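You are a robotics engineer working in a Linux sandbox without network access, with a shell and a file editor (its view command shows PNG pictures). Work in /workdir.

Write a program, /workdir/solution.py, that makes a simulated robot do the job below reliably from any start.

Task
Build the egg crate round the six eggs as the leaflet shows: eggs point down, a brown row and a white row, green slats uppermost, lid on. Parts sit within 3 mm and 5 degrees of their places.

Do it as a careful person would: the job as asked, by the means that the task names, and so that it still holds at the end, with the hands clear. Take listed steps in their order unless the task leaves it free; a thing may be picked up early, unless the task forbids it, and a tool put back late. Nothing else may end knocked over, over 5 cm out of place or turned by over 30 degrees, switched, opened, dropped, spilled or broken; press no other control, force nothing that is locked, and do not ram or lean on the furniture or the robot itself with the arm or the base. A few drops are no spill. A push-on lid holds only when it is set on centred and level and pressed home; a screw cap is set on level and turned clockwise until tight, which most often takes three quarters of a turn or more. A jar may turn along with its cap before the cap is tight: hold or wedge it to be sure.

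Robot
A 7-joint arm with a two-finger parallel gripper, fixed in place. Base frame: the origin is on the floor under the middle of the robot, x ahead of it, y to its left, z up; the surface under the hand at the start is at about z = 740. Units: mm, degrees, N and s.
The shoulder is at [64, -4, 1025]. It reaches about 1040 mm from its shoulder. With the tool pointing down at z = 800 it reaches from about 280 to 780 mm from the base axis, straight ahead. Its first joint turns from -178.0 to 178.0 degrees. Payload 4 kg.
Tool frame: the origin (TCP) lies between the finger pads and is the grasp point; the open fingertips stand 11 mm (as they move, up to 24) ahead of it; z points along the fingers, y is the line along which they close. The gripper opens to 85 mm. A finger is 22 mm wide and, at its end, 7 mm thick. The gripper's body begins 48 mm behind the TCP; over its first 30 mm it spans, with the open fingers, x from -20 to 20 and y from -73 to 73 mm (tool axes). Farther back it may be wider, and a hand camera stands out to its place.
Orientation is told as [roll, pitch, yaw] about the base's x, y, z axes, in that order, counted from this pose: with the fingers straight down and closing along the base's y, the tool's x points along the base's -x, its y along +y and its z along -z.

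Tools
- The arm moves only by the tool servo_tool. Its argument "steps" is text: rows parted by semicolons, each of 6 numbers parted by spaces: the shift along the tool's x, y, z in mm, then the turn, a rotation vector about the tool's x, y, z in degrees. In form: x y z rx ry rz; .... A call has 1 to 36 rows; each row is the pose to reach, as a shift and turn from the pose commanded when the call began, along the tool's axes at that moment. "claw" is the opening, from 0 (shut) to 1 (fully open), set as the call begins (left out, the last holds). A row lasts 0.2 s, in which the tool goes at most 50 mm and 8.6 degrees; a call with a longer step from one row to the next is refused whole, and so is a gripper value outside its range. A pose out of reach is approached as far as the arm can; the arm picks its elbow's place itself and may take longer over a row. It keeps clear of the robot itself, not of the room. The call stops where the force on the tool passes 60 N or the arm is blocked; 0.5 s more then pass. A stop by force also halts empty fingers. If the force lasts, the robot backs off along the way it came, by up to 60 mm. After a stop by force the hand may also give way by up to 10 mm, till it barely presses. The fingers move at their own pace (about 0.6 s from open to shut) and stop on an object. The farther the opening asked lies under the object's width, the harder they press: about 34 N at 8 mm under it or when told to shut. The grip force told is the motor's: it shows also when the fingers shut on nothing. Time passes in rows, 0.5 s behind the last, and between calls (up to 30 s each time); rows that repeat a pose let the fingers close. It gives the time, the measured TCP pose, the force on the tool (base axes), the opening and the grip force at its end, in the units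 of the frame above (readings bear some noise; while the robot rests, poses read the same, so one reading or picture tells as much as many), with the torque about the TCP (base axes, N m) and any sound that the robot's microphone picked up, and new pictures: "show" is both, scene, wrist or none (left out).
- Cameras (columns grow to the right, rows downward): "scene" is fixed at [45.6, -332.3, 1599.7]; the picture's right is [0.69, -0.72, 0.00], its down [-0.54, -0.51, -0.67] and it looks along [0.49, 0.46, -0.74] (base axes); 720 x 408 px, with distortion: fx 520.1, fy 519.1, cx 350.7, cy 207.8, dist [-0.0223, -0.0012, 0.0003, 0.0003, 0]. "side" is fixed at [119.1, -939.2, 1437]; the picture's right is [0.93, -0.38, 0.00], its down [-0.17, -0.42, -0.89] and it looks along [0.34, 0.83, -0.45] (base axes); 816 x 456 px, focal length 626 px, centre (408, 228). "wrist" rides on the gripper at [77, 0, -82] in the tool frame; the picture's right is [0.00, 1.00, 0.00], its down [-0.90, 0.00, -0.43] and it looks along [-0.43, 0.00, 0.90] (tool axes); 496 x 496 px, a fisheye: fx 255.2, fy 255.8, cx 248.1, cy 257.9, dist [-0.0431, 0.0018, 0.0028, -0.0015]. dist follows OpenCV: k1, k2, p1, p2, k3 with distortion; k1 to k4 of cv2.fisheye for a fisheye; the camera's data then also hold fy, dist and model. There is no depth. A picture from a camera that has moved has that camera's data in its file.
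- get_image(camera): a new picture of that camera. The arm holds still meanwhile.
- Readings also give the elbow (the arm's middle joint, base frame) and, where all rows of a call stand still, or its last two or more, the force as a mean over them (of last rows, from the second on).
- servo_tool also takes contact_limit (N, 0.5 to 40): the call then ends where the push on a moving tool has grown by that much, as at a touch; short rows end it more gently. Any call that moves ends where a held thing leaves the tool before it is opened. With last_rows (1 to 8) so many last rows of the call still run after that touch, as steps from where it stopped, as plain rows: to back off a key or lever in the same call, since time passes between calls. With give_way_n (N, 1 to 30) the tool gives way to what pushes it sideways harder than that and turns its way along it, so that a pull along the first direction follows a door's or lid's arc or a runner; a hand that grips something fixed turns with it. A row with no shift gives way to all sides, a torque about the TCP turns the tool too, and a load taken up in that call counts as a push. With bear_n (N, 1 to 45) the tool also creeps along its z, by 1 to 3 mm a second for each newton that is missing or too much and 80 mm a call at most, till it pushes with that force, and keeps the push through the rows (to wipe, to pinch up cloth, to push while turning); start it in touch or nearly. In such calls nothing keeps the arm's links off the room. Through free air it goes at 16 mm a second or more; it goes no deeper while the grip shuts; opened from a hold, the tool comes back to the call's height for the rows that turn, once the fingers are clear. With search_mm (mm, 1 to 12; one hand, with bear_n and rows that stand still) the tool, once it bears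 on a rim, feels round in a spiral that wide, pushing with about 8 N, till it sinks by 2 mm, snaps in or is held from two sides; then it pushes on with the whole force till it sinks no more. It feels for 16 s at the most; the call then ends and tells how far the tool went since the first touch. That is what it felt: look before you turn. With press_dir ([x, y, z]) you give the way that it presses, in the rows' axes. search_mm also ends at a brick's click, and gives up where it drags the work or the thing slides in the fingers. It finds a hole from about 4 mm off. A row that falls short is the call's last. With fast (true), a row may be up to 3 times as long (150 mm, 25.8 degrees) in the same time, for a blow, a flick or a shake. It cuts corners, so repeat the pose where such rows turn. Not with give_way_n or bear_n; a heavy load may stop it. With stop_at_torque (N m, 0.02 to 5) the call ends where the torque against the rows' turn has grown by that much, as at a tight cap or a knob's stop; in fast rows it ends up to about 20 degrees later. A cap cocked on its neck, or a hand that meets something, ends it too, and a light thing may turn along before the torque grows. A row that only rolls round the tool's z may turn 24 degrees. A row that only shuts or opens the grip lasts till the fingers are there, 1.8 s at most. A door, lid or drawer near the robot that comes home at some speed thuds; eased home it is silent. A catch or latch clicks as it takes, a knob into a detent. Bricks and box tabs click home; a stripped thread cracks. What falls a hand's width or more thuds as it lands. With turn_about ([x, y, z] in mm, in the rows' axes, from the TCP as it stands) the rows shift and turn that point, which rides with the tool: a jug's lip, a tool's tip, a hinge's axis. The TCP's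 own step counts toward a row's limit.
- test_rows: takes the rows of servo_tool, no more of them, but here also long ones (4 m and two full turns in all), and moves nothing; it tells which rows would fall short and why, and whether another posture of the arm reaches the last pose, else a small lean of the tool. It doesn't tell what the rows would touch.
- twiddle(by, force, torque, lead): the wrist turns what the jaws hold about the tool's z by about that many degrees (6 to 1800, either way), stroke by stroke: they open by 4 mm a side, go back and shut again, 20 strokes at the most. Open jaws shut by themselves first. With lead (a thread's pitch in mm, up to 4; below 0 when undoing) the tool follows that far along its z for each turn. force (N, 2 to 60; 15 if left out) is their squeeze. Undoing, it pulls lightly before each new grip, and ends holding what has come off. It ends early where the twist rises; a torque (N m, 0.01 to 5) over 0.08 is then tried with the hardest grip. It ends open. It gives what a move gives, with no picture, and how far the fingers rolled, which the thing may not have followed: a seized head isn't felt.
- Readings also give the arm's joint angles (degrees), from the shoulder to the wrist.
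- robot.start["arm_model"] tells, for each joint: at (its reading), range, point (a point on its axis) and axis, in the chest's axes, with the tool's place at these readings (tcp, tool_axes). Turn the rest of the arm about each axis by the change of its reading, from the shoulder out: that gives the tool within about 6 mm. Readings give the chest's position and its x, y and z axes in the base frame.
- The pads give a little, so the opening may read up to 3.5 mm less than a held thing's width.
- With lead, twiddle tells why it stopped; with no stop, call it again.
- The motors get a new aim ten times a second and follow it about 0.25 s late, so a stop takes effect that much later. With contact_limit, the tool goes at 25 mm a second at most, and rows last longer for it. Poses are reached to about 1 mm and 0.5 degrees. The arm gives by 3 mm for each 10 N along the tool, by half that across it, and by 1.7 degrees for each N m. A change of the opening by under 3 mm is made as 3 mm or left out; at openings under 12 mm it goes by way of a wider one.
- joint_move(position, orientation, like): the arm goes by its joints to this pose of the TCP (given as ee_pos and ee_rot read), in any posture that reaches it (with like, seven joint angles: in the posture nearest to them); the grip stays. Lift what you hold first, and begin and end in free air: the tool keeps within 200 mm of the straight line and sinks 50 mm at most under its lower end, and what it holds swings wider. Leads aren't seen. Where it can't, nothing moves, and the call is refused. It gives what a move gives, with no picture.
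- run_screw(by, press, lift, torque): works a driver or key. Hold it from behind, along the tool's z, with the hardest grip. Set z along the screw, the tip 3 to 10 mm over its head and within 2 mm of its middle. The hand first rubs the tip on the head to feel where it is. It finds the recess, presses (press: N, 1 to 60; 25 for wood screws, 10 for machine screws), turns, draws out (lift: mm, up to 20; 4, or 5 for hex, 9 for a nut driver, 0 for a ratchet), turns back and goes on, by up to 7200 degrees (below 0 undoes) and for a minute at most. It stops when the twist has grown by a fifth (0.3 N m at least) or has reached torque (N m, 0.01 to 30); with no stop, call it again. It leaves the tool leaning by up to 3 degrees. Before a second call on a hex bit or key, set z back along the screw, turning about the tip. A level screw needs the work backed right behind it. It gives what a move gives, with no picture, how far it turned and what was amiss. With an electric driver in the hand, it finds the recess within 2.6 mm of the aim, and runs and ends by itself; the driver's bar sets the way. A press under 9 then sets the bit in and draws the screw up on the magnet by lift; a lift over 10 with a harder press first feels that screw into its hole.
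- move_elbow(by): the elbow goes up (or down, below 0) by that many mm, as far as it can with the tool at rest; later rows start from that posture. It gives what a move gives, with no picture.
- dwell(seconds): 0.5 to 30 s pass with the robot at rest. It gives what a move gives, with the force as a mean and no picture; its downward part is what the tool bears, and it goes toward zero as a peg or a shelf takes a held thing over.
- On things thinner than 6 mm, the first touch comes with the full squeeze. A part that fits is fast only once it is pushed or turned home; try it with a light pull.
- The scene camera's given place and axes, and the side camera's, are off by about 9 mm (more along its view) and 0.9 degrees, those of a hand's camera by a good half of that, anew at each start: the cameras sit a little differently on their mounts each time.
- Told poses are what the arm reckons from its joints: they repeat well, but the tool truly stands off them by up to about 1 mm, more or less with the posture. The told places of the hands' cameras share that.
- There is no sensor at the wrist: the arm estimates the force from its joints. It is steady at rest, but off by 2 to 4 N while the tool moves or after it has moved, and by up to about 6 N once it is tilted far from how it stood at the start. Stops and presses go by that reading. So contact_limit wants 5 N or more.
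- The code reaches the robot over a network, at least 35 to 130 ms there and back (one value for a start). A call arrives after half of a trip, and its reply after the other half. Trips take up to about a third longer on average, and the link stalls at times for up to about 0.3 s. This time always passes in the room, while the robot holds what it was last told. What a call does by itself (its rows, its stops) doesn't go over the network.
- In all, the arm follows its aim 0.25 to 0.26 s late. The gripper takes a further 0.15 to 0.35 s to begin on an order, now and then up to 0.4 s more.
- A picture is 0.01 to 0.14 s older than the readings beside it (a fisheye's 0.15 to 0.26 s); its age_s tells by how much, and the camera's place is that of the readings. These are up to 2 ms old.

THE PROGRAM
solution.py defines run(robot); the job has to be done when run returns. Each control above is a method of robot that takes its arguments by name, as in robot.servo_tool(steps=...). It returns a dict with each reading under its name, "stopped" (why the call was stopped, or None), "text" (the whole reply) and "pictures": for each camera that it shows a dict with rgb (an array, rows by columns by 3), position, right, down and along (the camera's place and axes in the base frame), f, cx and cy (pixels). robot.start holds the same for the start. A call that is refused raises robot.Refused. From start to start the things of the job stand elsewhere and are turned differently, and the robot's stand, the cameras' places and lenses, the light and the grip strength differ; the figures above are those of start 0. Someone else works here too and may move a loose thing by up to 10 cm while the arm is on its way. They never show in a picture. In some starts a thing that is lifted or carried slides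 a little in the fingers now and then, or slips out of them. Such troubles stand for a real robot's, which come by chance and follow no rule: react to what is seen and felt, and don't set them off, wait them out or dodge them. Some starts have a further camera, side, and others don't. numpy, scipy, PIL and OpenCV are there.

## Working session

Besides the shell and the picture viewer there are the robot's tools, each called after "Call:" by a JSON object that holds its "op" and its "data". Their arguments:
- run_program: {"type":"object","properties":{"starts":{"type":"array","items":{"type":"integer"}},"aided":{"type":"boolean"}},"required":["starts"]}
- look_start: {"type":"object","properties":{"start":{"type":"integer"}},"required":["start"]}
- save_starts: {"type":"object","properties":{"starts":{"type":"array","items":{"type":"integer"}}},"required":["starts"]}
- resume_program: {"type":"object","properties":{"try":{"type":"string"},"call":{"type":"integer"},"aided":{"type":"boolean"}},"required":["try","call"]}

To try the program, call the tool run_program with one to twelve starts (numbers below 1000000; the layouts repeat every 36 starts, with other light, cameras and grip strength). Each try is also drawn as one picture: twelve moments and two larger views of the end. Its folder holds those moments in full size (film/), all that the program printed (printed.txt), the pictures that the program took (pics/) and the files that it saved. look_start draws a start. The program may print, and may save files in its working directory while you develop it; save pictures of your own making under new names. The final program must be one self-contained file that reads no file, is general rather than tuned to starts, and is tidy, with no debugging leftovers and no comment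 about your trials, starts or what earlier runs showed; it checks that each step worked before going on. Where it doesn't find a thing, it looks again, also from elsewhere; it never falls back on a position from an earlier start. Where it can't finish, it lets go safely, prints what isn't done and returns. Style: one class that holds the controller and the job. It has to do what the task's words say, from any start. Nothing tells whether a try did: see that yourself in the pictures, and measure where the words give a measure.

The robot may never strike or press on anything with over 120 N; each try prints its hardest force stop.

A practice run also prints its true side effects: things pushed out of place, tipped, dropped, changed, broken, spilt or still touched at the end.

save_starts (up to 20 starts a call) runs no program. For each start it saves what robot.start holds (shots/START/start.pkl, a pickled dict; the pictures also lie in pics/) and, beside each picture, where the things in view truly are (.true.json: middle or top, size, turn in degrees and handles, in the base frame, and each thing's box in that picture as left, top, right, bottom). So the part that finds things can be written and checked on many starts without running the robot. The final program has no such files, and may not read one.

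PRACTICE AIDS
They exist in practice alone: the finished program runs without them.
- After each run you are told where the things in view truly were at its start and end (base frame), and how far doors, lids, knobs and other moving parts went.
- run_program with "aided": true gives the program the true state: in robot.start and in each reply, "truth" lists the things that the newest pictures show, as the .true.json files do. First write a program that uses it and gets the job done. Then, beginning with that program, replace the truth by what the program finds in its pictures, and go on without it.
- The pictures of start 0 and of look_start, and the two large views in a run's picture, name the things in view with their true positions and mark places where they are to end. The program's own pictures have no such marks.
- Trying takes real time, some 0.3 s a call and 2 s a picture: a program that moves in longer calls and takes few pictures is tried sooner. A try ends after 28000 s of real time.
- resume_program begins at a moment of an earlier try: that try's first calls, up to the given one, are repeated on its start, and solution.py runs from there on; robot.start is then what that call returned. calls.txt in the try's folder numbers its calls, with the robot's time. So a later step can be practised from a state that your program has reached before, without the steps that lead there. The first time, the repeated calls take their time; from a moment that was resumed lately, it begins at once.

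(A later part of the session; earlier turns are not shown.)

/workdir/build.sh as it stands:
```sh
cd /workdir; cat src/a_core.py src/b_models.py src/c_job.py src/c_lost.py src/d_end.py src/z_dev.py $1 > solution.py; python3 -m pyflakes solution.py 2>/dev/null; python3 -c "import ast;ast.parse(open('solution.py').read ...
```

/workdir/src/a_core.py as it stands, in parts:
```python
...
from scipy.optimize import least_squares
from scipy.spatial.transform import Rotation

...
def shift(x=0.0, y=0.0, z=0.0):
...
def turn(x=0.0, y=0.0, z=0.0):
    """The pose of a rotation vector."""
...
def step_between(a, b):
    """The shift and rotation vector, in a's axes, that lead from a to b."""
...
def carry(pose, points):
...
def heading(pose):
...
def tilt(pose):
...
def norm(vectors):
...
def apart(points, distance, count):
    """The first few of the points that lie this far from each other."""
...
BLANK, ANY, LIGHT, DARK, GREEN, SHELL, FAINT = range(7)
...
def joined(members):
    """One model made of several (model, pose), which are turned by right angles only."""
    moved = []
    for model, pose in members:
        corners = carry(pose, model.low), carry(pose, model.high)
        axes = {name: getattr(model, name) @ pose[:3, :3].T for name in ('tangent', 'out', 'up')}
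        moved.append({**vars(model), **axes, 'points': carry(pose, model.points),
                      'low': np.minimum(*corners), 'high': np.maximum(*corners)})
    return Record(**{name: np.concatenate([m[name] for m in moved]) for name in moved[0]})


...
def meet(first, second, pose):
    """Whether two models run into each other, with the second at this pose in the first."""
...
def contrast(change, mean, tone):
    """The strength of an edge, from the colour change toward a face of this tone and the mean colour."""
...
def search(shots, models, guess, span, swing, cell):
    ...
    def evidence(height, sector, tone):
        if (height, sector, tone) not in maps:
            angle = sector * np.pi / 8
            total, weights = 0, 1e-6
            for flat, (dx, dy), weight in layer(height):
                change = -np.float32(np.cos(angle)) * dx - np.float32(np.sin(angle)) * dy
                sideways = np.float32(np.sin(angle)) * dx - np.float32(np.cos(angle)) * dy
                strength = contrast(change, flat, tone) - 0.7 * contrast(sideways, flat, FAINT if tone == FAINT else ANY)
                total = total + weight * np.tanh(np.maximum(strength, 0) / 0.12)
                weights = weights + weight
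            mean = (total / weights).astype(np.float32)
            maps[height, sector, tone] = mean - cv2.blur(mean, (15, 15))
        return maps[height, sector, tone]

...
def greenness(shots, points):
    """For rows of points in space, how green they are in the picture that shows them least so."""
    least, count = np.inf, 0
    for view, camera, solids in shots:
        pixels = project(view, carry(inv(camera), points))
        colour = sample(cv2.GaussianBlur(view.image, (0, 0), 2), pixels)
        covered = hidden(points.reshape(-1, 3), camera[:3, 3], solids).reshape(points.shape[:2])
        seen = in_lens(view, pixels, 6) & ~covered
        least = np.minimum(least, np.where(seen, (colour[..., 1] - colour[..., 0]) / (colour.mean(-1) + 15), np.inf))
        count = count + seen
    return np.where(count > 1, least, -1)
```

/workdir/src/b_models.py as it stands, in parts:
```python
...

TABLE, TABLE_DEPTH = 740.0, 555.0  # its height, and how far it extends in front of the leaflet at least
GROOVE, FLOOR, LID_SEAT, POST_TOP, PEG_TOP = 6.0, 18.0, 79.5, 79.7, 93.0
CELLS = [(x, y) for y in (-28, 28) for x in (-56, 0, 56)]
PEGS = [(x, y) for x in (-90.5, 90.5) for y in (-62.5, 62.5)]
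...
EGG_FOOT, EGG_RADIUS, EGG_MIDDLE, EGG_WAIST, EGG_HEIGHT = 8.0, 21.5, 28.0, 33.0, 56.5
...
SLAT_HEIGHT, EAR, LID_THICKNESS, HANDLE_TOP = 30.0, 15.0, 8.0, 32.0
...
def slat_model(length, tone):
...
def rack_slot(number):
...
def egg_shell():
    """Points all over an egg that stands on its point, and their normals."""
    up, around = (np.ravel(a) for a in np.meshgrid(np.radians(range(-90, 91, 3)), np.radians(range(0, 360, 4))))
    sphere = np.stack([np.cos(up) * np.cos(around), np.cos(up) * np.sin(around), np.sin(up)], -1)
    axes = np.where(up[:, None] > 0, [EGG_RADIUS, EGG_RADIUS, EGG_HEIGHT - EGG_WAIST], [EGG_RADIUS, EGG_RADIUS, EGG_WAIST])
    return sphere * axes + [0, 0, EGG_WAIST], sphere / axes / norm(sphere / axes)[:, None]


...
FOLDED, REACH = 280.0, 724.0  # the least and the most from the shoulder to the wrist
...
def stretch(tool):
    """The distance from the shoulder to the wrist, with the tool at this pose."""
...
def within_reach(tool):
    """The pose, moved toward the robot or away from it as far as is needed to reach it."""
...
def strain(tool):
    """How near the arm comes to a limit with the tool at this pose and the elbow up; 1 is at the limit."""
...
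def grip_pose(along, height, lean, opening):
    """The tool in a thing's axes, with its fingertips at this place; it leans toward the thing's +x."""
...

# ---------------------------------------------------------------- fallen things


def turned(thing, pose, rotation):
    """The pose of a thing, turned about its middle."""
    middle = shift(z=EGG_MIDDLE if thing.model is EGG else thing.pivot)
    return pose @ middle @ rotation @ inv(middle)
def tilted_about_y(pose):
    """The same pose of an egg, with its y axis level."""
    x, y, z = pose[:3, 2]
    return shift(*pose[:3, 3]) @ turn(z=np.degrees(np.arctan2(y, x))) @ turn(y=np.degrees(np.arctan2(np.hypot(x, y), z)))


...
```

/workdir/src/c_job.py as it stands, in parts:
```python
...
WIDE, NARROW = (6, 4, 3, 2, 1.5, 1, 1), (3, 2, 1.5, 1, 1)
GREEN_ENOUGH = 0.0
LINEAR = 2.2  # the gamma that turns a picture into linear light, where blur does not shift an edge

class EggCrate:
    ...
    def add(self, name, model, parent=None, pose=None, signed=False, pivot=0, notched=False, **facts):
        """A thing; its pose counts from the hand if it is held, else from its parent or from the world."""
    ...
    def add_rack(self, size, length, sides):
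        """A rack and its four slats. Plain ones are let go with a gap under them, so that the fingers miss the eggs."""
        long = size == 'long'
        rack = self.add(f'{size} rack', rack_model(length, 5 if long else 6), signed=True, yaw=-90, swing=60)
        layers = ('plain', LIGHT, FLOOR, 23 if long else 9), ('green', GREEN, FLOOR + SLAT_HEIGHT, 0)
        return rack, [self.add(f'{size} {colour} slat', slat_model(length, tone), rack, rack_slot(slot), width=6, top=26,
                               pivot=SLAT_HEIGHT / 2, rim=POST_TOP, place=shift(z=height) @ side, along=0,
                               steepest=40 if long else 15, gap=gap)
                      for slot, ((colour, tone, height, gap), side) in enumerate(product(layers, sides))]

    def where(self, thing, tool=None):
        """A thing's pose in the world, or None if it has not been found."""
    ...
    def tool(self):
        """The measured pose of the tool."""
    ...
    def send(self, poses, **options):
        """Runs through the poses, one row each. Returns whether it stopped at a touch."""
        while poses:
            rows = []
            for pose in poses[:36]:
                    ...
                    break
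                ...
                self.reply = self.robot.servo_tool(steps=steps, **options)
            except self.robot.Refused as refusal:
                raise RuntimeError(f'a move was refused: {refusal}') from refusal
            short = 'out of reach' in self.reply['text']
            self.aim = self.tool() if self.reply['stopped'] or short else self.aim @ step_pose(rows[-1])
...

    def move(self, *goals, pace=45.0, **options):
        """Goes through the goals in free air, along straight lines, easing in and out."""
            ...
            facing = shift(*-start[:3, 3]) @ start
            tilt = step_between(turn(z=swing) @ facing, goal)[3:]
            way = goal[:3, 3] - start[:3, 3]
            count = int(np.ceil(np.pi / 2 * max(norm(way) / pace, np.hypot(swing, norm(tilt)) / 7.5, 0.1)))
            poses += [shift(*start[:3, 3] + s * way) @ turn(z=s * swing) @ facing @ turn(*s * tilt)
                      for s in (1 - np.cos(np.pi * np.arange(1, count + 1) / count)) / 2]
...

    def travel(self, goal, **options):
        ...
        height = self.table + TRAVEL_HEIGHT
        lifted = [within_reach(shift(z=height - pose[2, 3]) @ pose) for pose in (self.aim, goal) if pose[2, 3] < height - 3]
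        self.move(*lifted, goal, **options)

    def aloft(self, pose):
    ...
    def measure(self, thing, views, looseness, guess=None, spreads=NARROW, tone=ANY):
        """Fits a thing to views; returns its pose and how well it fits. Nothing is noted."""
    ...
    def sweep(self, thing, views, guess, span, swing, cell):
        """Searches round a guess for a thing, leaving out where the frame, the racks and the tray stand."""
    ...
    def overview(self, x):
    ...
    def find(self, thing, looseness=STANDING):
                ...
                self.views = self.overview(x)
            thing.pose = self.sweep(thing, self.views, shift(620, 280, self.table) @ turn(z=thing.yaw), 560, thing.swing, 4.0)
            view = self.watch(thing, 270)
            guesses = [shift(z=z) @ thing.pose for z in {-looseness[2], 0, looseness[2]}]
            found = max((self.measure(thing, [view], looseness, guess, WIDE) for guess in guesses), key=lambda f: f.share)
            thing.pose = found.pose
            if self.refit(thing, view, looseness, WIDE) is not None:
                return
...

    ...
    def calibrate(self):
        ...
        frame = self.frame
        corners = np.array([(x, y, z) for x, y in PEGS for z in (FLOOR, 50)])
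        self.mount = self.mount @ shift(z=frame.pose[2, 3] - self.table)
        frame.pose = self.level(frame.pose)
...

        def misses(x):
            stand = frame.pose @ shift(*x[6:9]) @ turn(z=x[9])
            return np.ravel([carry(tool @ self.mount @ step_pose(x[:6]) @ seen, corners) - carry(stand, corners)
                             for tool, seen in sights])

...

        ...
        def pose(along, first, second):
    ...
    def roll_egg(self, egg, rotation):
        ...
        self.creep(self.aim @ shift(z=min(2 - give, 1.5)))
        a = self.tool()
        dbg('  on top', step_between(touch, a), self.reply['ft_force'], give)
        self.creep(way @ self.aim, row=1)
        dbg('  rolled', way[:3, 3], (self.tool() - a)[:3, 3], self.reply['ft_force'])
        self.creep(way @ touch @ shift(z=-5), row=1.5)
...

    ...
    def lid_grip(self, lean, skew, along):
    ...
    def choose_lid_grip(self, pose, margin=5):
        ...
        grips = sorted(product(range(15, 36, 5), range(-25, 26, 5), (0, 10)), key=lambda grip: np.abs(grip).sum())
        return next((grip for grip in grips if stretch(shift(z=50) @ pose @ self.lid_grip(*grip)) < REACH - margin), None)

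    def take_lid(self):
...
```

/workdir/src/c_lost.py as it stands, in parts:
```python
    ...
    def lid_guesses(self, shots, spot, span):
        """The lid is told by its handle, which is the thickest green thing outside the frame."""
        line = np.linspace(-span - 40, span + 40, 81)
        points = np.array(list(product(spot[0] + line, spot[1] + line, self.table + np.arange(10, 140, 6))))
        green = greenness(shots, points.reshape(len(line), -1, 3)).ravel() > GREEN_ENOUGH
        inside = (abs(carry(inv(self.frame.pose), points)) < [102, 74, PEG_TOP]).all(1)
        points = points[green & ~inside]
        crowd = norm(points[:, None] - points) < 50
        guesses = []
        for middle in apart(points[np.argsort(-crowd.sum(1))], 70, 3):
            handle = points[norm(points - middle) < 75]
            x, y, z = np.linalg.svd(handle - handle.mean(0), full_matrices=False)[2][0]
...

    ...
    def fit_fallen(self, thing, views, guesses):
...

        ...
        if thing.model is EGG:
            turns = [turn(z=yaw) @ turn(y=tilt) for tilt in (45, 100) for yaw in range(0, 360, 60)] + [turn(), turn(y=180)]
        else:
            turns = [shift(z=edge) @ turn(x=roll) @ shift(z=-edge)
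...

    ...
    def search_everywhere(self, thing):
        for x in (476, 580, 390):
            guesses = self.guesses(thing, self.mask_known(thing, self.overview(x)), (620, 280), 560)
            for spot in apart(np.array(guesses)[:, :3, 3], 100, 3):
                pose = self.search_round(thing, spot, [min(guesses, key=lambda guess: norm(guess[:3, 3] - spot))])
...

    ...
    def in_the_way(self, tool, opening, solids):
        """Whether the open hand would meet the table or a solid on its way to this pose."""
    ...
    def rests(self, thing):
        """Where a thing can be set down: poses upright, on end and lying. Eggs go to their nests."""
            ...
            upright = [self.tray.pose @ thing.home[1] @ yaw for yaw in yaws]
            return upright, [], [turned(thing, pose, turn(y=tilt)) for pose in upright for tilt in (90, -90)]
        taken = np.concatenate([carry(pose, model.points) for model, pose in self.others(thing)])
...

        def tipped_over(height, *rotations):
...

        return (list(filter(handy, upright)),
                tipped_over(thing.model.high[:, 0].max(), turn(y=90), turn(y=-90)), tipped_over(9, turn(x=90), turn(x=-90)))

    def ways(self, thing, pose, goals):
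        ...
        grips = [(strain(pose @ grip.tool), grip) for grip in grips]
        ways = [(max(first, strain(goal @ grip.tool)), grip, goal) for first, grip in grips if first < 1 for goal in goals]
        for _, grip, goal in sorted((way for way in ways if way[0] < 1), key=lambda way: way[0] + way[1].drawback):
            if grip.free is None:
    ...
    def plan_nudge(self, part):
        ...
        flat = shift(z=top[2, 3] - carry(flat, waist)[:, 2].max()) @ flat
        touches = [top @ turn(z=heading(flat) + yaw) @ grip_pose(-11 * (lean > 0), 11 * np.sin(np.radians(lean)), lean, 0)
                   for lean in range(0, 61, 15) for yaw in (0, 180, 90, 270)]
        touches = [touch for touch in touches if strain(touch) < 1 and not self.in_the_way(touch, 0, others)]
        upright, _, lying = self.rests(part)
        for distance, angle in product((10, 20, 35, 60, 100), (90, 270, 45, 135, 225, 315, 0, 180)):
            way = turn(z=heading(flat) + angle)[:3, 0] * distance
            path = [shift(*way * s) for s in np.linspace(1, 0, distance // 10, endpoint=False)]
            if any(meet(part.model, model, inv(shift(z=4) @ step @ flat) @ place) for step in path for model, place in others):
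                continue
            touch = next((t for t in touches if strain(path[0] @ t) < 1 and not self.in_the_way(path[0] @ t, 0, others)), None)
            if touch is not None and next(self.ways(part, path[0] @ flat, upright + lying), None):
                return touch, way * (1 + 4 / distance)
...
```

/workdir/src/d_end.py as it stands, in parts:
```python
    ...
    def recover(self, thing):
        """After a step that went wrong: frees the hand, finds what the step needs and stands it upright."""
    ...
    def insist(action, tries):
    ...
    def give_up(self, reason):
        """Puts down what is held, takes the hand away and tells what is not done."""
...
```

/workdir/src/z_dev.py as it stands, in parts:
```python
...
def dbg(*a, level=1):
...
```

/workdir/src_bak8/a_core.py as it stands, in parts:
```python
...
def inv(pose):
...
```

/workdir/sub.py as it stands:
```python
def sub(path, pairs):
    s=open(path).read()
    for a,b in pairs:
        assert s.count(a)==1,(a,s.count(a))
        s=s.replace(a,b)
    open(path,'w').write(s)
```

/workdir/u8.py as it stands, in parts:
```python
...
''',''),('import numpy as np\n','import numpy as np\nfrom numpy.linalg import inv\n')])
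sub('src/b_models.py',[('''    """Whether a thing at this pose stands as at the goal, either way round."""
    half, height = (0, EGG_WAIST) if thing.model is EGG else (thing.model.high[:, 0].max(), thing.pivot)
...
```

```bash
cd /workdir && cat e33.py && cat x13.py && ls -d 0* | tail -5 && ls 035_start72 | head -30
```

```text
from off import *
from multiprocessing import Pool
def job(path):
    j,th,views,tr=load(path); t0=time.time()
    # in the real job the racks are empty by now
    spot=j.where(th)[:3,3]
    j.mask_known(th,views); t1=time.time()
    g=j.guesses(th,views,spot,110); t2=time.time()
    if not g: print(path,'none'); return np.zeros((200,200,3),np.uint8)
    f=j.fit_fallen(th,views,g); t3=time.time()
    shots=[(v,v.tool@j.mount,[(v.hand,v.tool)]) for v in views]
    gr=greenness(shots,carry(f.pose,[[(x,0,20) for x in (-30,0,30)]+[(x,y,8) for x in (-70,70) for y in (-15,15)]]))
    print(path[9:-4],'%.2f/%d'%(f.share,f.count),f.pose[:3,3].round(),'tilt %.0f'%tilt(f.pose),'guess off',min(norm(x[:3,3]-f.pose[:3,3]) for x in g).round(),len(g),'T %.0f %.0f'%(t2-t1,t3-t2),(100*gr).round(),flush=True)
    return draw(j,th,views[1],f.pose,150,1)[::1,::1]
if __name__=='__main__':
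    P=sorted(sum([glob.glob('runs/'+a) for a in sys.argv[1:]],[]))
    with Pool(2) as p: ims=p.map(job,P,1)
    mont([cv2.resize(i,(250,250),interpolation=cv2.INTER_AREA) for i in ims],5,'v/m.png')


class LidDropper(EggCrate):
    case = None

    def drop(self):
        t = self.held
        dbg('DROP', self.case, self.where(t)[:3, 3].round(), self.reply['time_s'])
        self.case = None
        self.send([self.aim] * 2, claw=(t.width + 6) / 85)
        t.pose, t.fallen, self.held = self.where(t), True, None
        raise RuntimeError('dropped')

    def check_grip(self, view):
        if self.case == 'lift':
            self.drop()
        return super().check_grip(view)

    def sight(self, place, height):
        if isinstance(self.case, float):
            goal = self.tool_at(place, height)
            top = shift(z=self.table + TRAVEL_HEIGHT - self.aim[2, 3]) @ self.aim
            self.move(within_reach(top))
            self.move(top @ step_pose(self.case * step_between(top, goal)))
            self.drop()
        super().sight(place, height)
        if self.case == 'side':
            self.drop()

    def work_in(self, place, rim):
        if self.case == 'over':
            self.drop()
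        if self.case == 'askew':
            self.move(shift(9, 5) @ self.aim)
            self.drop()
        super().work_in(place, rim)

    def build(self):
        self.insist(self.survey, 3)
        self.attempt(self.set_part, self.slats[0])
        for case in CASES[int(self.robot.start['ee_pos'][0] * 10) % 2]:
            self.case = case
            try:
                self.attempt(self.set_lid, self.lid)
                dbg('OK', case, self.reply['time_s'])
            except RuntimeError as trouble:
                dbg('FAILED', case, trouble)
                return
            lid = self.lid
            lid.pose, lid.parent = self.where(lid), None
            self.take_lid()
            self.put_down(shift(400, 690, self.table) @ turn(z=-150), 30)
            lid.pose, lid.fallen = self.level(lid.pose), False


CASES = [['lift', 'over', 0.3, 'askew', 0.6, 'side'], ['askew', 0.45, 'side', 0.8, 'lift', 0.15]]


def run(robot):
    LidDropper(robot).build()ls: cannot access '0*': No such file or directory
ls: cannot access '035_start72': No such file or directory
```

```bash
cd /workdir && cp -r src src_bak10 && python3 - <<'E'
from sub import sub
sub('src/a_core.py',[("from scipy.spatial.transform import Rotation","from scipy.spatial import KDTree\nfrom scipy.spatial.transform import Rotation")])
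sub('src/c_job.py',[("GREEN_ENOUGH = 0.0\n","")])
sub('src/c_lost.py',[('''        """The lid is told by its handle, which is the thickest green thing outside the frame."""
        line = np.linspace(-span - 40, span + 40, 81)
        points = np.array(list(product(spot[0] + line, spot[1] + line, self.table + np.arange(10, 140, 6))))
        green = greenness(shots, points.reshape(len(line), -1, 3)).ravel() > GREEN_ENOUGH
        inside = (abs(carry(inv(self.frame.pose), points)) < [102, 74, PEG_TOP]).all(1)
        points = points[green & ~inside]
        crowd = norm(points[:, None] - points) < 50
        guesses = []
        for middle in apart(points[np.argsort(-crowd.sum(1))], 70, 3):
''','''        """The lid is told by its handle, the thickest green thing that is not in the frame or on the leaflet."""
        line = np.linspace(-span - 40, span + 40, 81 if span < 200 else 141)
        points = np.array(list(product(spot[0] + line, spot[1] + line, self.table + np.arange(10, 140, 6))))
        points = points[greenness(shots, points.reshape(len(line), -1, 3)).ravel() > 0]
        for thing, size in (self.frame, [102, 74, PEG_TOP]), (self.leaflet, [230, 150, 300]):
            middle = thing.pose @ shift(y=140 * (thing is self.leaflet))
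            points = points[(abs(carry(inv(middle), points)) > size).any(1)]
        crowd = KDTree(points).query_ball_point(points, 50, return_length=True)
        guesses = []
        for middle in apart(points[np.argsort(-crowd)], 70, 3):
'''),
("apart(np.array(guesses)[:, :3, 3], 100, 3)","apart(np.array([guess[:3, 3] for guess in guesses]), 100, 3)")])
E
python3 - <<'E'
import numpy as np
from scipy.spatial import KDTree
p=np.zeros((0,3))
print(KDTree(p).query_ball_point(p,50,return_length=True))
E
cat > x14.py <<'E'


class LidLoser(EggCrate):
    def build(self):
        self.insist(self.survey, 3)
        true = self.lid.pose
        self.lid.pose = shift(420, -50, self.table)
        self.lid.fallen = True
        self.recover(self.lid)
        dbg('RESULT', step_between(true, self.lid.pose), self.lid.fallen, self.reply['time_s'])


def run(robot):
    LidLoser(robot).build()
E
sh build.sh x14.py
```

```text
[]
```

Call:
{"op": "run_program", "data": {"starts": [72,83], "aided": true}}

```text
start 72: the program ran to its end; ended at 199 s after 79 calls; force stops 0; side effects: none; picture: runs/036_start72/film.png
truly, at the start (base frame, mm): egg crate frame middle [651.0, 237.0, 786.0], turned -87.0 degrees; long slat middle [541.0, 463.0, 763.0], turned -88.0 degrees; short slat middle [548.0, 37.0, 763.0], turned -86.0 degrees; long slat middle [585.0, 464.0, 763.0], turned -88.0 degrees; short slat middle [592.0, 41.0, 763.0], turned -86.0 degrees; long slat middle [629.0, 465.0, 763.0], turned -88.0 degrees; short slat middle [636.0, 44.0, 763.0], turned -86.0 degrees; long slat middle [673.0, 466.0, 763.0], turned -88.0 degrees; short slat middle [680.0, 47.0, 763.0], turned -86.0 degrees; long divider middle [717.0, 467.0, 762.0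], turned -88.0 degrees; cross divider middle [724.0, 50.0, 762.0], turned -86.0 degrees; cross divider middle [768.0, 53.0, 762.0], turned -86.0 degrees; brown egg middle [502.0, -155.0, 776.0], turned -61.0 degrees; brown egg middle [568.0, -117.0, 776.0], turned -61.0 degrees; brown egg middle [635.0, -80.0, 776.0], turned -61.0 degrees; white egg middle [540.0, -221.0, 776.0], turned -61.0 degrees
truly, at the end (base frame, mm): egg crate frame middle [651.0, 237.0, 786.0], turned -87.0 degrees; long slat middle [541.0, 463.0, 763.0], turned -88.0 degrees; short slat middle [548.0, 37.0, 763.0], turned -86.0 degrees; long slat middle [585.0, 464.0, 763.0], turned -88.0 degrees; short slat middle [592.0, 41.0, 763.0], turned -86.0 degrees; long slat middle [629.0, 465.0, 763.0], turned -88.0 degrees; short slat middle [636.0, 44.0, 763.0], turned -86.0 degrees; long slat middle [673.0, 466.0, 763.0], turned -88.0 degrees; short slat middle [680.0, 47.0, 763.0], turned -86.0 degrees; long divider middle [717.0, 467.0, 762.0], turned -88.0 degrees; cross divider middle [724.0, 50.0, 762.0], turned -86.0 degrees; cross divider middle [768.0, 53.0, 762.0], turned -86.0 degrees; brown egg middle [502.0, -155.0, 776.0], turned -61.0 degrees; brown egg middle [568.0, -117.0, 776.0], turned -61.0 degrees; brown egg middle [635.0, -80.0, 776.0], turned -61.0 degrees; white egg middle [540.0, -221.0, 776.0], turned -61.0 degrees

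start 83: the program ran to its end; ended at 204 s after 79 calls; force stops 0; side effects: none; picture: runs/036_start83/film.png
truly, at the start (base frame, mm): egg crate frame middle [648.0, 235.0, 786.0], turned -103.0 degrees; long slat middle [542.0, 461.0, 763.0], turned -85.0 degrees; short slat middle [540.0, 45.0, 763.0], turned -90.0 degrees; long slat middle [586.0, 465.0, 763.0], turned -85.0 degrees; short slat middle [584.0, 45.0, 763.0], turned -90.0 degrees; long slat middle [630.0, 469.0, 763.0], turned -85.0 degrees; short slat middle [628.0, 45.0, 763.0], turned -90.0 degrees; long slat middle [674.0, 473.0, 763.0], turned -85.0 degrees; short slat middle [672.0, 45.0, 763.0], turned -90.0 degrees; long divider middle [718.0, 477.0, 762.0], turned -85.0 degrees; cross divider middle [716.0, 45.0, 762.0], turned -90.0 degrees; cross divider middle [760.0, 45.0, 762.0], turned -90.0 degrees; brown egg middle [445.0, -126.0, 776.0], turned -68.0 degrees; brown egg middle [515.0, -98.0, 776.0], turned -68.0 degrees; brown egg middle [586.0, -70.0, 776.0], turned -68.0 degrees; white egg middle [473.0, -197.0, 776.0], turned -68.0 degrees
truly, at the end (base frame, mm): egg crate frame middle [648.0, 235.0, 786.0], turned -103.0 degrees; long slat middle [542.0, 461.0, 763.0], turned -85.0 degrees; short slat middle [540.0, 45.0, 763.0], turned -90.0 degrees; long slat middle [586.0, 465.0, 763.0], turned -85.0 degrees; short slat middle [584.0, 45.0, 763.0], turned -90.0 degrees; long slat middle [630.0, 469.0, 763.0], turned -85.0 degrees; short slat middle [628.0, 45.0, 763.0], turned -90.0 degrees; long slat middle [674.0, 473.0, 763.0], turned -85.0 degrees; short slat middle [672.0, 45.0, 763.0], turned -90.0 degrees; long divider middle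 [718.0, 477.0, 762.0], turned -85.0 degrees; cross divider middle [716.0, 45.0, 762.0], turned -90.0 degrees; cross divider middle [760.0, 45.0, 762.0], turned -90.0 degrees; brown egg middle [445.0, -126.0, 776.0], turned -68.0 degrees; brown egg middle [515.0, -98.0, 776.0], turned -68.0 degrees; brown egg middle [586.0, -70.0, 776.0], turned -68.0 degrees; white egg middle [473.0, -197.0, 776.0], turned -68.0 degrees
```

```bash
cd /workdir && for s in 72 83; do grep -E "FOUND|handle|RESULT|TROUBLE|MOVED" runs/036_start$s/dbg.txt; done
```

```text
  handle 0 []
FOUND lid drop1 0.03/679 [421. -60. 769.] tilt 17 pitch 2 | err [420.8 -60.2 769.3] tilt None t 102.1
  handle 568 [array([648.06, 450.12, 771.1 ]), array([648.24,  49.08, 764.51]), array([643.83, 476.97, 766.81])]
  handle 643 [array([656.23, 484.68, 750.1 ]), array([659.34, 440.4 , 751.74]), array([644.35, 452.29, 760.59])]
FOUND lid drop2 0.23/404 [655. 484. 758.] tilt 12 pitch -12 | err [654.7 484.3 757.8] tilt None t 126.2
  handle 369 [array([664.97,  44.37, 748.61])]
FOUND lid drop3 0.19/487 [665.  46. 766.] tilt 22 pitch -4 | err [665.1  46.1 765.5] tilt None t 149.1
  handle 307 [array([655.72, 462.99, 777.42]), array([645.01, 689.59, 744.27]), array([647.97,  40.72, 776.97])]
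  handle 604 [array([658.09, 485.59, 747.99]), array([656.62, 433.45, 751.66]), array([641.67, 451.77, 766.  ])]
FOUND lid drop4 0.21/536 [658. 482. 774.] tilt 39 pitch -9 | err [658.3 482.4 773.7] tilt None t 176.4
  handle 457 [array([639.26, 687.68, 745.3 ]), array([628.18, 533.84, 771.24])]
FOUND lid drop5 0.53/841 [641. 689. 756.] tilt 0 pitch 0 | err [640.7 689.3 756.4] tilt None t 198.9
FOUND at None False
RESULT [-0.58 -0.25  1.64  0.    0.    0.05] False 198.9
  handle 16 [array([ 270.  , -186.88,  856.06])]
FOUND lid drop1 0.16/124 [ 270. -191.  878.] tilt 19 pitch -4 | err [ 269.9 -190.6  878. ] tilt None t 101.5
  handle 565 [array([637.2 ,  46.54, 768.85]), array([652.35, 468.59, 763.9 ]), array([645.06, 496.16, 760.08])]
  handle 485 [array([658.  ,  44.12, 748.52]), array([655.82,  65.88, 748.86])]
FOUND lid drop2 0.17/397 [653.  48. 788.] tilt 62 pitch 46 | err [652.5  47.8 788.1] tilt None t 128.3
  handle 486 [array([655.49, 489.81, 750.39]), array([655.6 , 451.57, 752.76]), array([650.19, 517.16, 749.11])]
FOUND lid drop3 0.17/438 [651. 491. 752.] tilt 29 pitch -5 | err [651.  490.9 752.1] tilt None t 146.2
  handle 351 [array([643.92,  55.92, 775.84]), array([618.02, 711.2 , 747.  ]), array([663.04, 452.27, 778.08])]
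  handle 456 [array([655.53,  41.45, 749.91]), array([652.69,  62.61, 749.35]), array([634.24,  35.76, 755.53])]
FOUND lid drop4 0.15/505 [659.  65. 772.] tilt 14 pitch -10 | err [659.5  64.9 771.6] tilt None t 179.9
  handle 392 [array([619.23, 712.65, 745.88]), array([620.81, 549.61, 787.81])]
FOUND lid drop5 0.67/847 [620. 713. 757.] tilt 1 pitch -1 | err [620.3 713.  757.1] tilt None t 204.2
FOUND at None False
RESULT [-0.27  0.14  0.91  0.    0.    0.02] False 204.2
```

```bash
cd /workdir && python3 - <<'E'
from sub import sub
sub('src/c_job.py',[("""            except self.robot.Refused as refusal:
                dbg('TROUBLE unwind', refusal)
                continue""","""            except self.robot.Refused:
                dbg('TROUBLE unwind')
                continue"""),
("""        a = self.tool()
        dbg('  on top', step_between(touch, a), self.reply['ft_force'], give)""","""        dbg('  on top', step_between(touch, self.tool()), self.reply['ft_force'], give)"""),
("""        dbg('  rolled', way[:3, 3], (self.tool() - a)[:3, 3], self.reply['ft_force'])""","""        dbg('  rolled', way[:3, 3], self.reply['ft_force'])""")])
E
cat > strip.py <<'E'
import re, ast, sys
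text = ''.join(open('src/%s.py' % n).read() for n in ('a_core', 'b_models', 'c_job', 'c_lost', 'd_end'))
lines = [l for l in text.split('\n') if not re.match(r'\s*(if .*: )?dbg\w*\(', l)]
text = '\n'.join(lines).rstrip() + '\n'
assert 'dbg' not in text
ast.parse(text)
out = sys.argv[1] if len(sys.argv) > 1 else 'solution.py'
open(out, 'w').write(text)
for i, l in enumerate(text.split('\n'), 1):
    if len(l) > 120: print('LONG', i, len(l), l.strip()[:70])
names = re.findall(r'\b[A-Za-z_]\w*\b', text)
for node in ast.walk(ast.parse(text)):
    if isinstance(node, ast.FunctionDef) and names.count(node.name) < 2: print('UNUSED', node.name)
    if isinstance(node, ast.Name) and isinstance(node.ctx, ast.Store) and names.count(node.id) < 2: print('UNUSED', node.id)
print(len(text.split('\n')), 'lines')
E
python3 strip.py /tmp/final.py; python3 -m pyflakes /tmp/final.py; python3 -m pycodestyle --max-line-length=120 /tmp/final.py | head
```

```text
LONG 368 121 strength = contrast(change, flat, tone) - 0.7 * contrast(sideways, fla
LONG 495 123 axes = np.where(up[:, None] > 0, [EGG_RADIUS, EGG_RADIUS, EGG_HEIGHT -
LONG 599 121 return shift(*pose[:3, 3]) @ turn(z=np.degrees(np.arctan2(y, x))) @ tu
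LONG 696 121 return rack, [self.add(f'{size} {colour} slat', slat_model(length, ton
LONG 797 124 lifted = [within_reach(shift(z=height - pose[2, 3]) @ pose) for pose i
LONG 946 126 thing.pose = self.sweep(thing, self.views, shift(620, 280, self.table)
LONG 949 122 found = max((self.measure(thing, [view], looseness, guess, WIDE) for g
LONG 1386 122 return next((grip for grip in grips if stretch(shift(z=50) @ pose @ se
LONG 1520 123 turns = [turn(z=yaw) @ turn(y=tilt) for tilt in (45, 100) for yaw in r
LONG 1613 124 tipped_over(thing.model.high[:, 0].max(), turn(y=90), turn(y=-90)), ti
LONG 1620 123 ways = [(max(first, strain(goal @ grip.tool)), grip, goal) for first, 
LONG 1658 122 touches = [top @ turn(z=heading(flat) + yaw) @ grip_pose(-11 * (lean >
LONG 1665 127 if any(meet(part.model, model, inv(shift(z=4) @ step @ flat) @ place) 
LONG 1667 127 touch = next((t for t in touches if strain(path[0] @ t) < 1 and not se
UNUSED __init__
1798 lines
python3.13: No module named pyflakes
python3.13: No module named pycodestyle
```

```bash
cd /workdir && python3 - <<'E'
from sub import sub
sub('src/a_core.py',[
("""                strength = contrast(change, flat, tone) - 0.7 * contrast(sideways, flat, FAINT if tone == FAINT else ANY)
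""","""                clutter = contrast(sideways, flat, FAINT if tone == FAINT else ANY)
                strength = contrast(change, flat, tone) - 0.7 * clutter
"""),
("""    return np.where(count > 1, least, -1)

""","""    return np.where(count > 1, least, -1)


""")])
sub('src/b_models.py',[
("""    axes = np.where(up[:, None] > 0, [EGG_RADIUS, EGG_RADIUS, EGG_HEIGHT - EGG_WAIST], [EGG_RADIUS, EGG_RADIUS, EGG_WAIST])
""","""    axes = np.array([(EGG_RADIUS, EGG_RADIUS, EGG_HEIGHT - EGG_WAIST if angle > 0 else EGG_WAIST) for angle in up])
"""),
("""    return shift(*pose[:3, 3]) @ turn(z=np.degrees(np.arctan2(y, x))) @ turn(y=np.degrees(np.arctan2(np.hypot(x, y), z)))
""","""    return shift(*pose[:3, 3]) @ turn(z=np.degrees(np.arctan2(y, x))) @ turn(y=tilt(pose))
"""),
("""    x, y, z = pose[:3, 2]
""","""    x, y = pose[:2, 2]
"""),
("\n\n\n\n\n# ---------------------------------------------------------------- fallen","\n\n\n# ---------------------------------------------------------------- fallen")])
sub('src/c_job.py',[
("""        return rack, [self.add(f'{size} {colour} slat', slat_model(length, tone), rack, rack_slot(slot), width=6, top=26,
                               pivot=SLAT_HEIGHT / 2, rim=POST_TOP, place=shift(z=height) @ side, along=0,
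                               steepest=40 if long else 15, gap=gap)
""","""        return rack, [self.add(f'{size} {colour} slat', slat_model(length, tone), rack, rack_slot(slot),
                               width=6, top=26, pivot=SLAT_HEIGHT / 2, rim=POST_TOP, place=shift(z=height) @ side,
                               along=0, steepest=40 if long else 15, gap=gap)
"""),
("""        lifted = [within_reach(shift(z=height - pose[2, 3]) @ pose) for pose in (self.aim, goal) if pose[2, 3] < height - 3]
        self.move(*lifted, goal, **options)
""","""        low = [pose for pose in (self.aim, goal) if pose[2, 3] < height - 3]
        self.move(*[within_reach(shift(z=height - pose[2, 3]) @ pose) for pose in low], goal, **options)
"""),
("""            thing.pose = self.sweep(thing, self.views, shift(620, 280, self.table) @ turn(z=thing.yaw), 560, thing.swing, 4.0)
""","""            middle = shift(*TABLE_MIDDLE, self.table) @ turn(z=thing.yaw)
            thing.pose = self.sweep(thing, self.views, middle, TABLE_SPAN, thing.swing, 4.0)
"""),
("""            found = max((self.measure(thing, [view], looseness, guess, WIDE) for guess in guesses), key=lambda f: f.share)
            thing.pose = found.pose
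""","""            fits = [self.measure(thing, [view], looseness, guess, WIDE) for guess in guesses]
            thing.pose = max(fits, key=lambda found: found.share).pose
"""),
("""        return next((grip for grip in grips if stretch(shift(z=50) @ pose @ self.lid_grip(*grip)) < REACH - margin), None)
""","""        lifted = shift(z=50) @ pose
        return next((grip for grip in grips if stretch(lifted @ self.lid_grip(*grip)) < REACH - margin), None)
"""),
("""            tilt = step_between(turn(z=swing) @ facing, goal)[3:]
""","""            lean = step_between(turn(z=swing) @ facing, goal)[3:]
"""),
("np.hypot(swing, norm(tilt)) / 7.5","np.hypot(swing, norm(lean)) / 7.5"),
("@ facing @ turn(*s * tilt)","@ facing @ turn(*s * lean)"),
("""        corners = np.array([(x, y, z) for x, y in PEGS for z in (FLOOR, 50)])
""","""        marks = np.array([(x, y, z) for x, y in PEGS for z in (FLOOR, 50)])
"""),
("@ seen, corners) - carry(stand, corners)","@ seen, marks) - carry(stand, marks)"),
])
sub('src/a_core.py',[
("""        corners = carry(pose, model.low), carry(pose, model.high)
""","""        ends = carry(pose, model.low), carry(pose, model.high)
"""),("np.minimum(*corners), 'high': np.maximum(*corners)","np.minimum(*ends), 'high': np.maximum(*ends)")])
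sub('src/b_models.py',[
("""TABLE, TABLE_DEPTH = 740.0, 555.0  # its height, and how far it extends in front of the leaflet at least
""","""TABLE, TABLE_DEPTH = 740.0, 555.0  # its height, and how far it extends in front of the leaflet at least
TABLE_MIDDLE, TABLE_SPAN = (620, 280), 560  # the square that is searched
""")])
sub('src/c_lost.py',[
("""            turns = [turn(z=yaw) @ turn(y=tilt) for tilt in (45, 100) for yaw in range(0, 360, 60)] + [turn(), turn(y=180)]
""","""            turns = [turn(z=yaw) @ turn(y=lean) for lean in (45, 100) for yaw in range(0, 360, 60)]
            turns += [turn(), turn(y=180)]
"""),
("self.overview(x)), (620, 280), 560)","self.overview(x)), TABLE_MIDDLE, TABLE_SPAN)"),
("turn(y=tilt)) for pose in upright for tilt in (90, -90)]","turn(y=lean)) for pose in upright for lean in (90, -90)]"),
("""        return (list(filter(handy, upright)),
                tipped_over(thing.model.high[:, 0].max(), turn(y=90), turn(y=-90)), tipped_over(9, turn(x=90), turn(x=-90)))
""","""        on_end = tipped_over(thing.model.high[:, 0].max(), turn(y=90), turn(y=-90))
        return list(filter(handy, upright)), on_end, tipped_over(9, turn(x=90), turn(x=-90))
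"""),
("""        ways = [(max(first, strain(goal @ grip.tool)), grip, goal) for first, grip in grips if first < 1 for goal in goals]
""","""        ways = [(max(first, strain(goal @ grip.tool)), grip, goal)
                for first, grip in grips if first < 1 for goal in goals]
"""),
("""        touches = [top @ turn(z=heading(flat) + yaw) @ grip_pose(-11 * (lean > 0), 11 * np.sin(np.radians(lean)), lean, 0)
                   for lean in range(0, 61, 15) for yaw in (0, 180, 90, 270)]
        touches = [touch for touch in touches if strain(touch) < 1 and not self.in_the_way(touch, 0, others)]
        upright, _, lying = self.rests(part)
""","""        tips = [grip_pose(-11 * (lean > 0), 11 * np.sin(np.radians(lean)), lean, 0) for lean in range(0, 61, 15)]
        touches = [top @ turn(z=heading(flat) + yaw) @ tip for tip in tips for yaw in (0, 180, 90, 270)]
        upright, _, lying = self.rests(part)

        def free(tool):
            return strain(tool) < 1 and not self.in_the_way(tool, 0, others)

        touches = list(filter(free, touches))
"""),
("""            if any(meet(part.model, model, inv(shift(z=4) @ step @ flat) @ place) for step in path for model, place in others):
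                continue
            touch = next((t for t in touches if strain(path[0] @ t) < 1 and not self.in_the_way(path[0] @ t, 0, others)), None)
""","""            if any(meet(part.model, model, inv(shift(z=4) @ step @ flat) @ place)
                   for step in path for model, place in others):
                continue
            touch = next((touch for touch in touches if free(path[0] @ touch)), None)
"""),
])
E
python3 strip.py /tmp/final.py; sed -n '/^def greenness/,/^TABLE,/p' /tmp/final.py | tail -8;  sed -n '/^def egg_grips/,/^STANDING/p' /tmp/final.py | tail -8; python3 - <<'E'
import re
t=open('/tmp/final.py').read()
for m in re.finditer(r'\n{4,}',t): print('blank',t[:m.start()].count('\n'))
for m in re.finditer(r'[^\n]\n{1,2}(def |class |# ---|@lru)',t): 
    l=t[:m.start()+1].split('\n')[-1]
    if not l.startswith('@') and not l.startswith('# ---'): print('few',t[:m.start()].count('\n'),l)
E
```

```text
UNUSED __init__
1808 lines
    return np.where(count > 1, least, -1)



# ---------------------------------------------------------------- the kit
# Each thing's origin lies in the middle of its underside, x along its length.

TABLE, TABLE_DEPTH = 740.0, 555.0  # its height, and how far it extends in front of the leaflet at least
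            tool = shift(*middle) @ axes @ shift(z=depth - tip_length(width))
            grips.append(Record(tool=tool, width=width, opening=width + room, by_edges=False, free=None,
                                drawback=0.15 * shallow + 0.3 * tight + (width - 2 * EGG_RADIUS) / 10))
    return grips
# ---------------------------------------------------------------- the job

# How far each of x, y, z, roll, pitch and yaw may be expected to be off in a fit.
STANDING, IN_SLOT, SET_IN = (4, 4, 0.5, 0.1, 0.1, 2), (0.5, 0.7, 0.1, 0.1, 0.1, 0.4), (1, 1, 3, 0.3, 1.5, 0.5)
blank 427
few 15 from scipy.spatial.transform import Rotation
few 640     return grips
```

```bash
cd /workdir && python3 - <<'E'
from sub import sub
sub('strip.py',[("""text = ''.join(open('src/%s.py' % n).read() for n in ('a_core', 'b_models', 'c_job', 'c_lost', 'd_end'))""",
"""text = ''.join(open('src/%s.py' % n).read().strip('\\n') + '\\n' * k for n, k in (('a_core', 3), ('b_models', 3), ('c_job', 2), ('c_lost', 2), ('d_end', 1)))""")])
sub('src/a_core.py',[("import Rotation\n\n# ---","import Rotation\n\n\n# ---")])
sub('src/d_end.py',[("""    except RuntimeError as trouble:
        job.give_up(trouble)""","""    except (RuntimeError, ValueError) as trouble:
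        job.give_up(trouble)""")])
E
python3 strip.py /tmp/final.py; sh build.sh; cat st.sh
```

```text
UNUSED __init__
1809 lines
for d in runs/$1_start*; do echo "## ${d#runs/}"; grep -E "${3:-TROUBLE|SOUND|FAILED|SLIDE|LATE|MOVED|CAUGHT|FOUND [^a]|DROP|PLAN|NUDGE|Error}" $d/dbg.txt | sed 's/; the commanded pose is now the measured one//' | grep -v 'TROUBLE.*dropped' | cut -c1-${2:-130} | uniq -w 40; done
```

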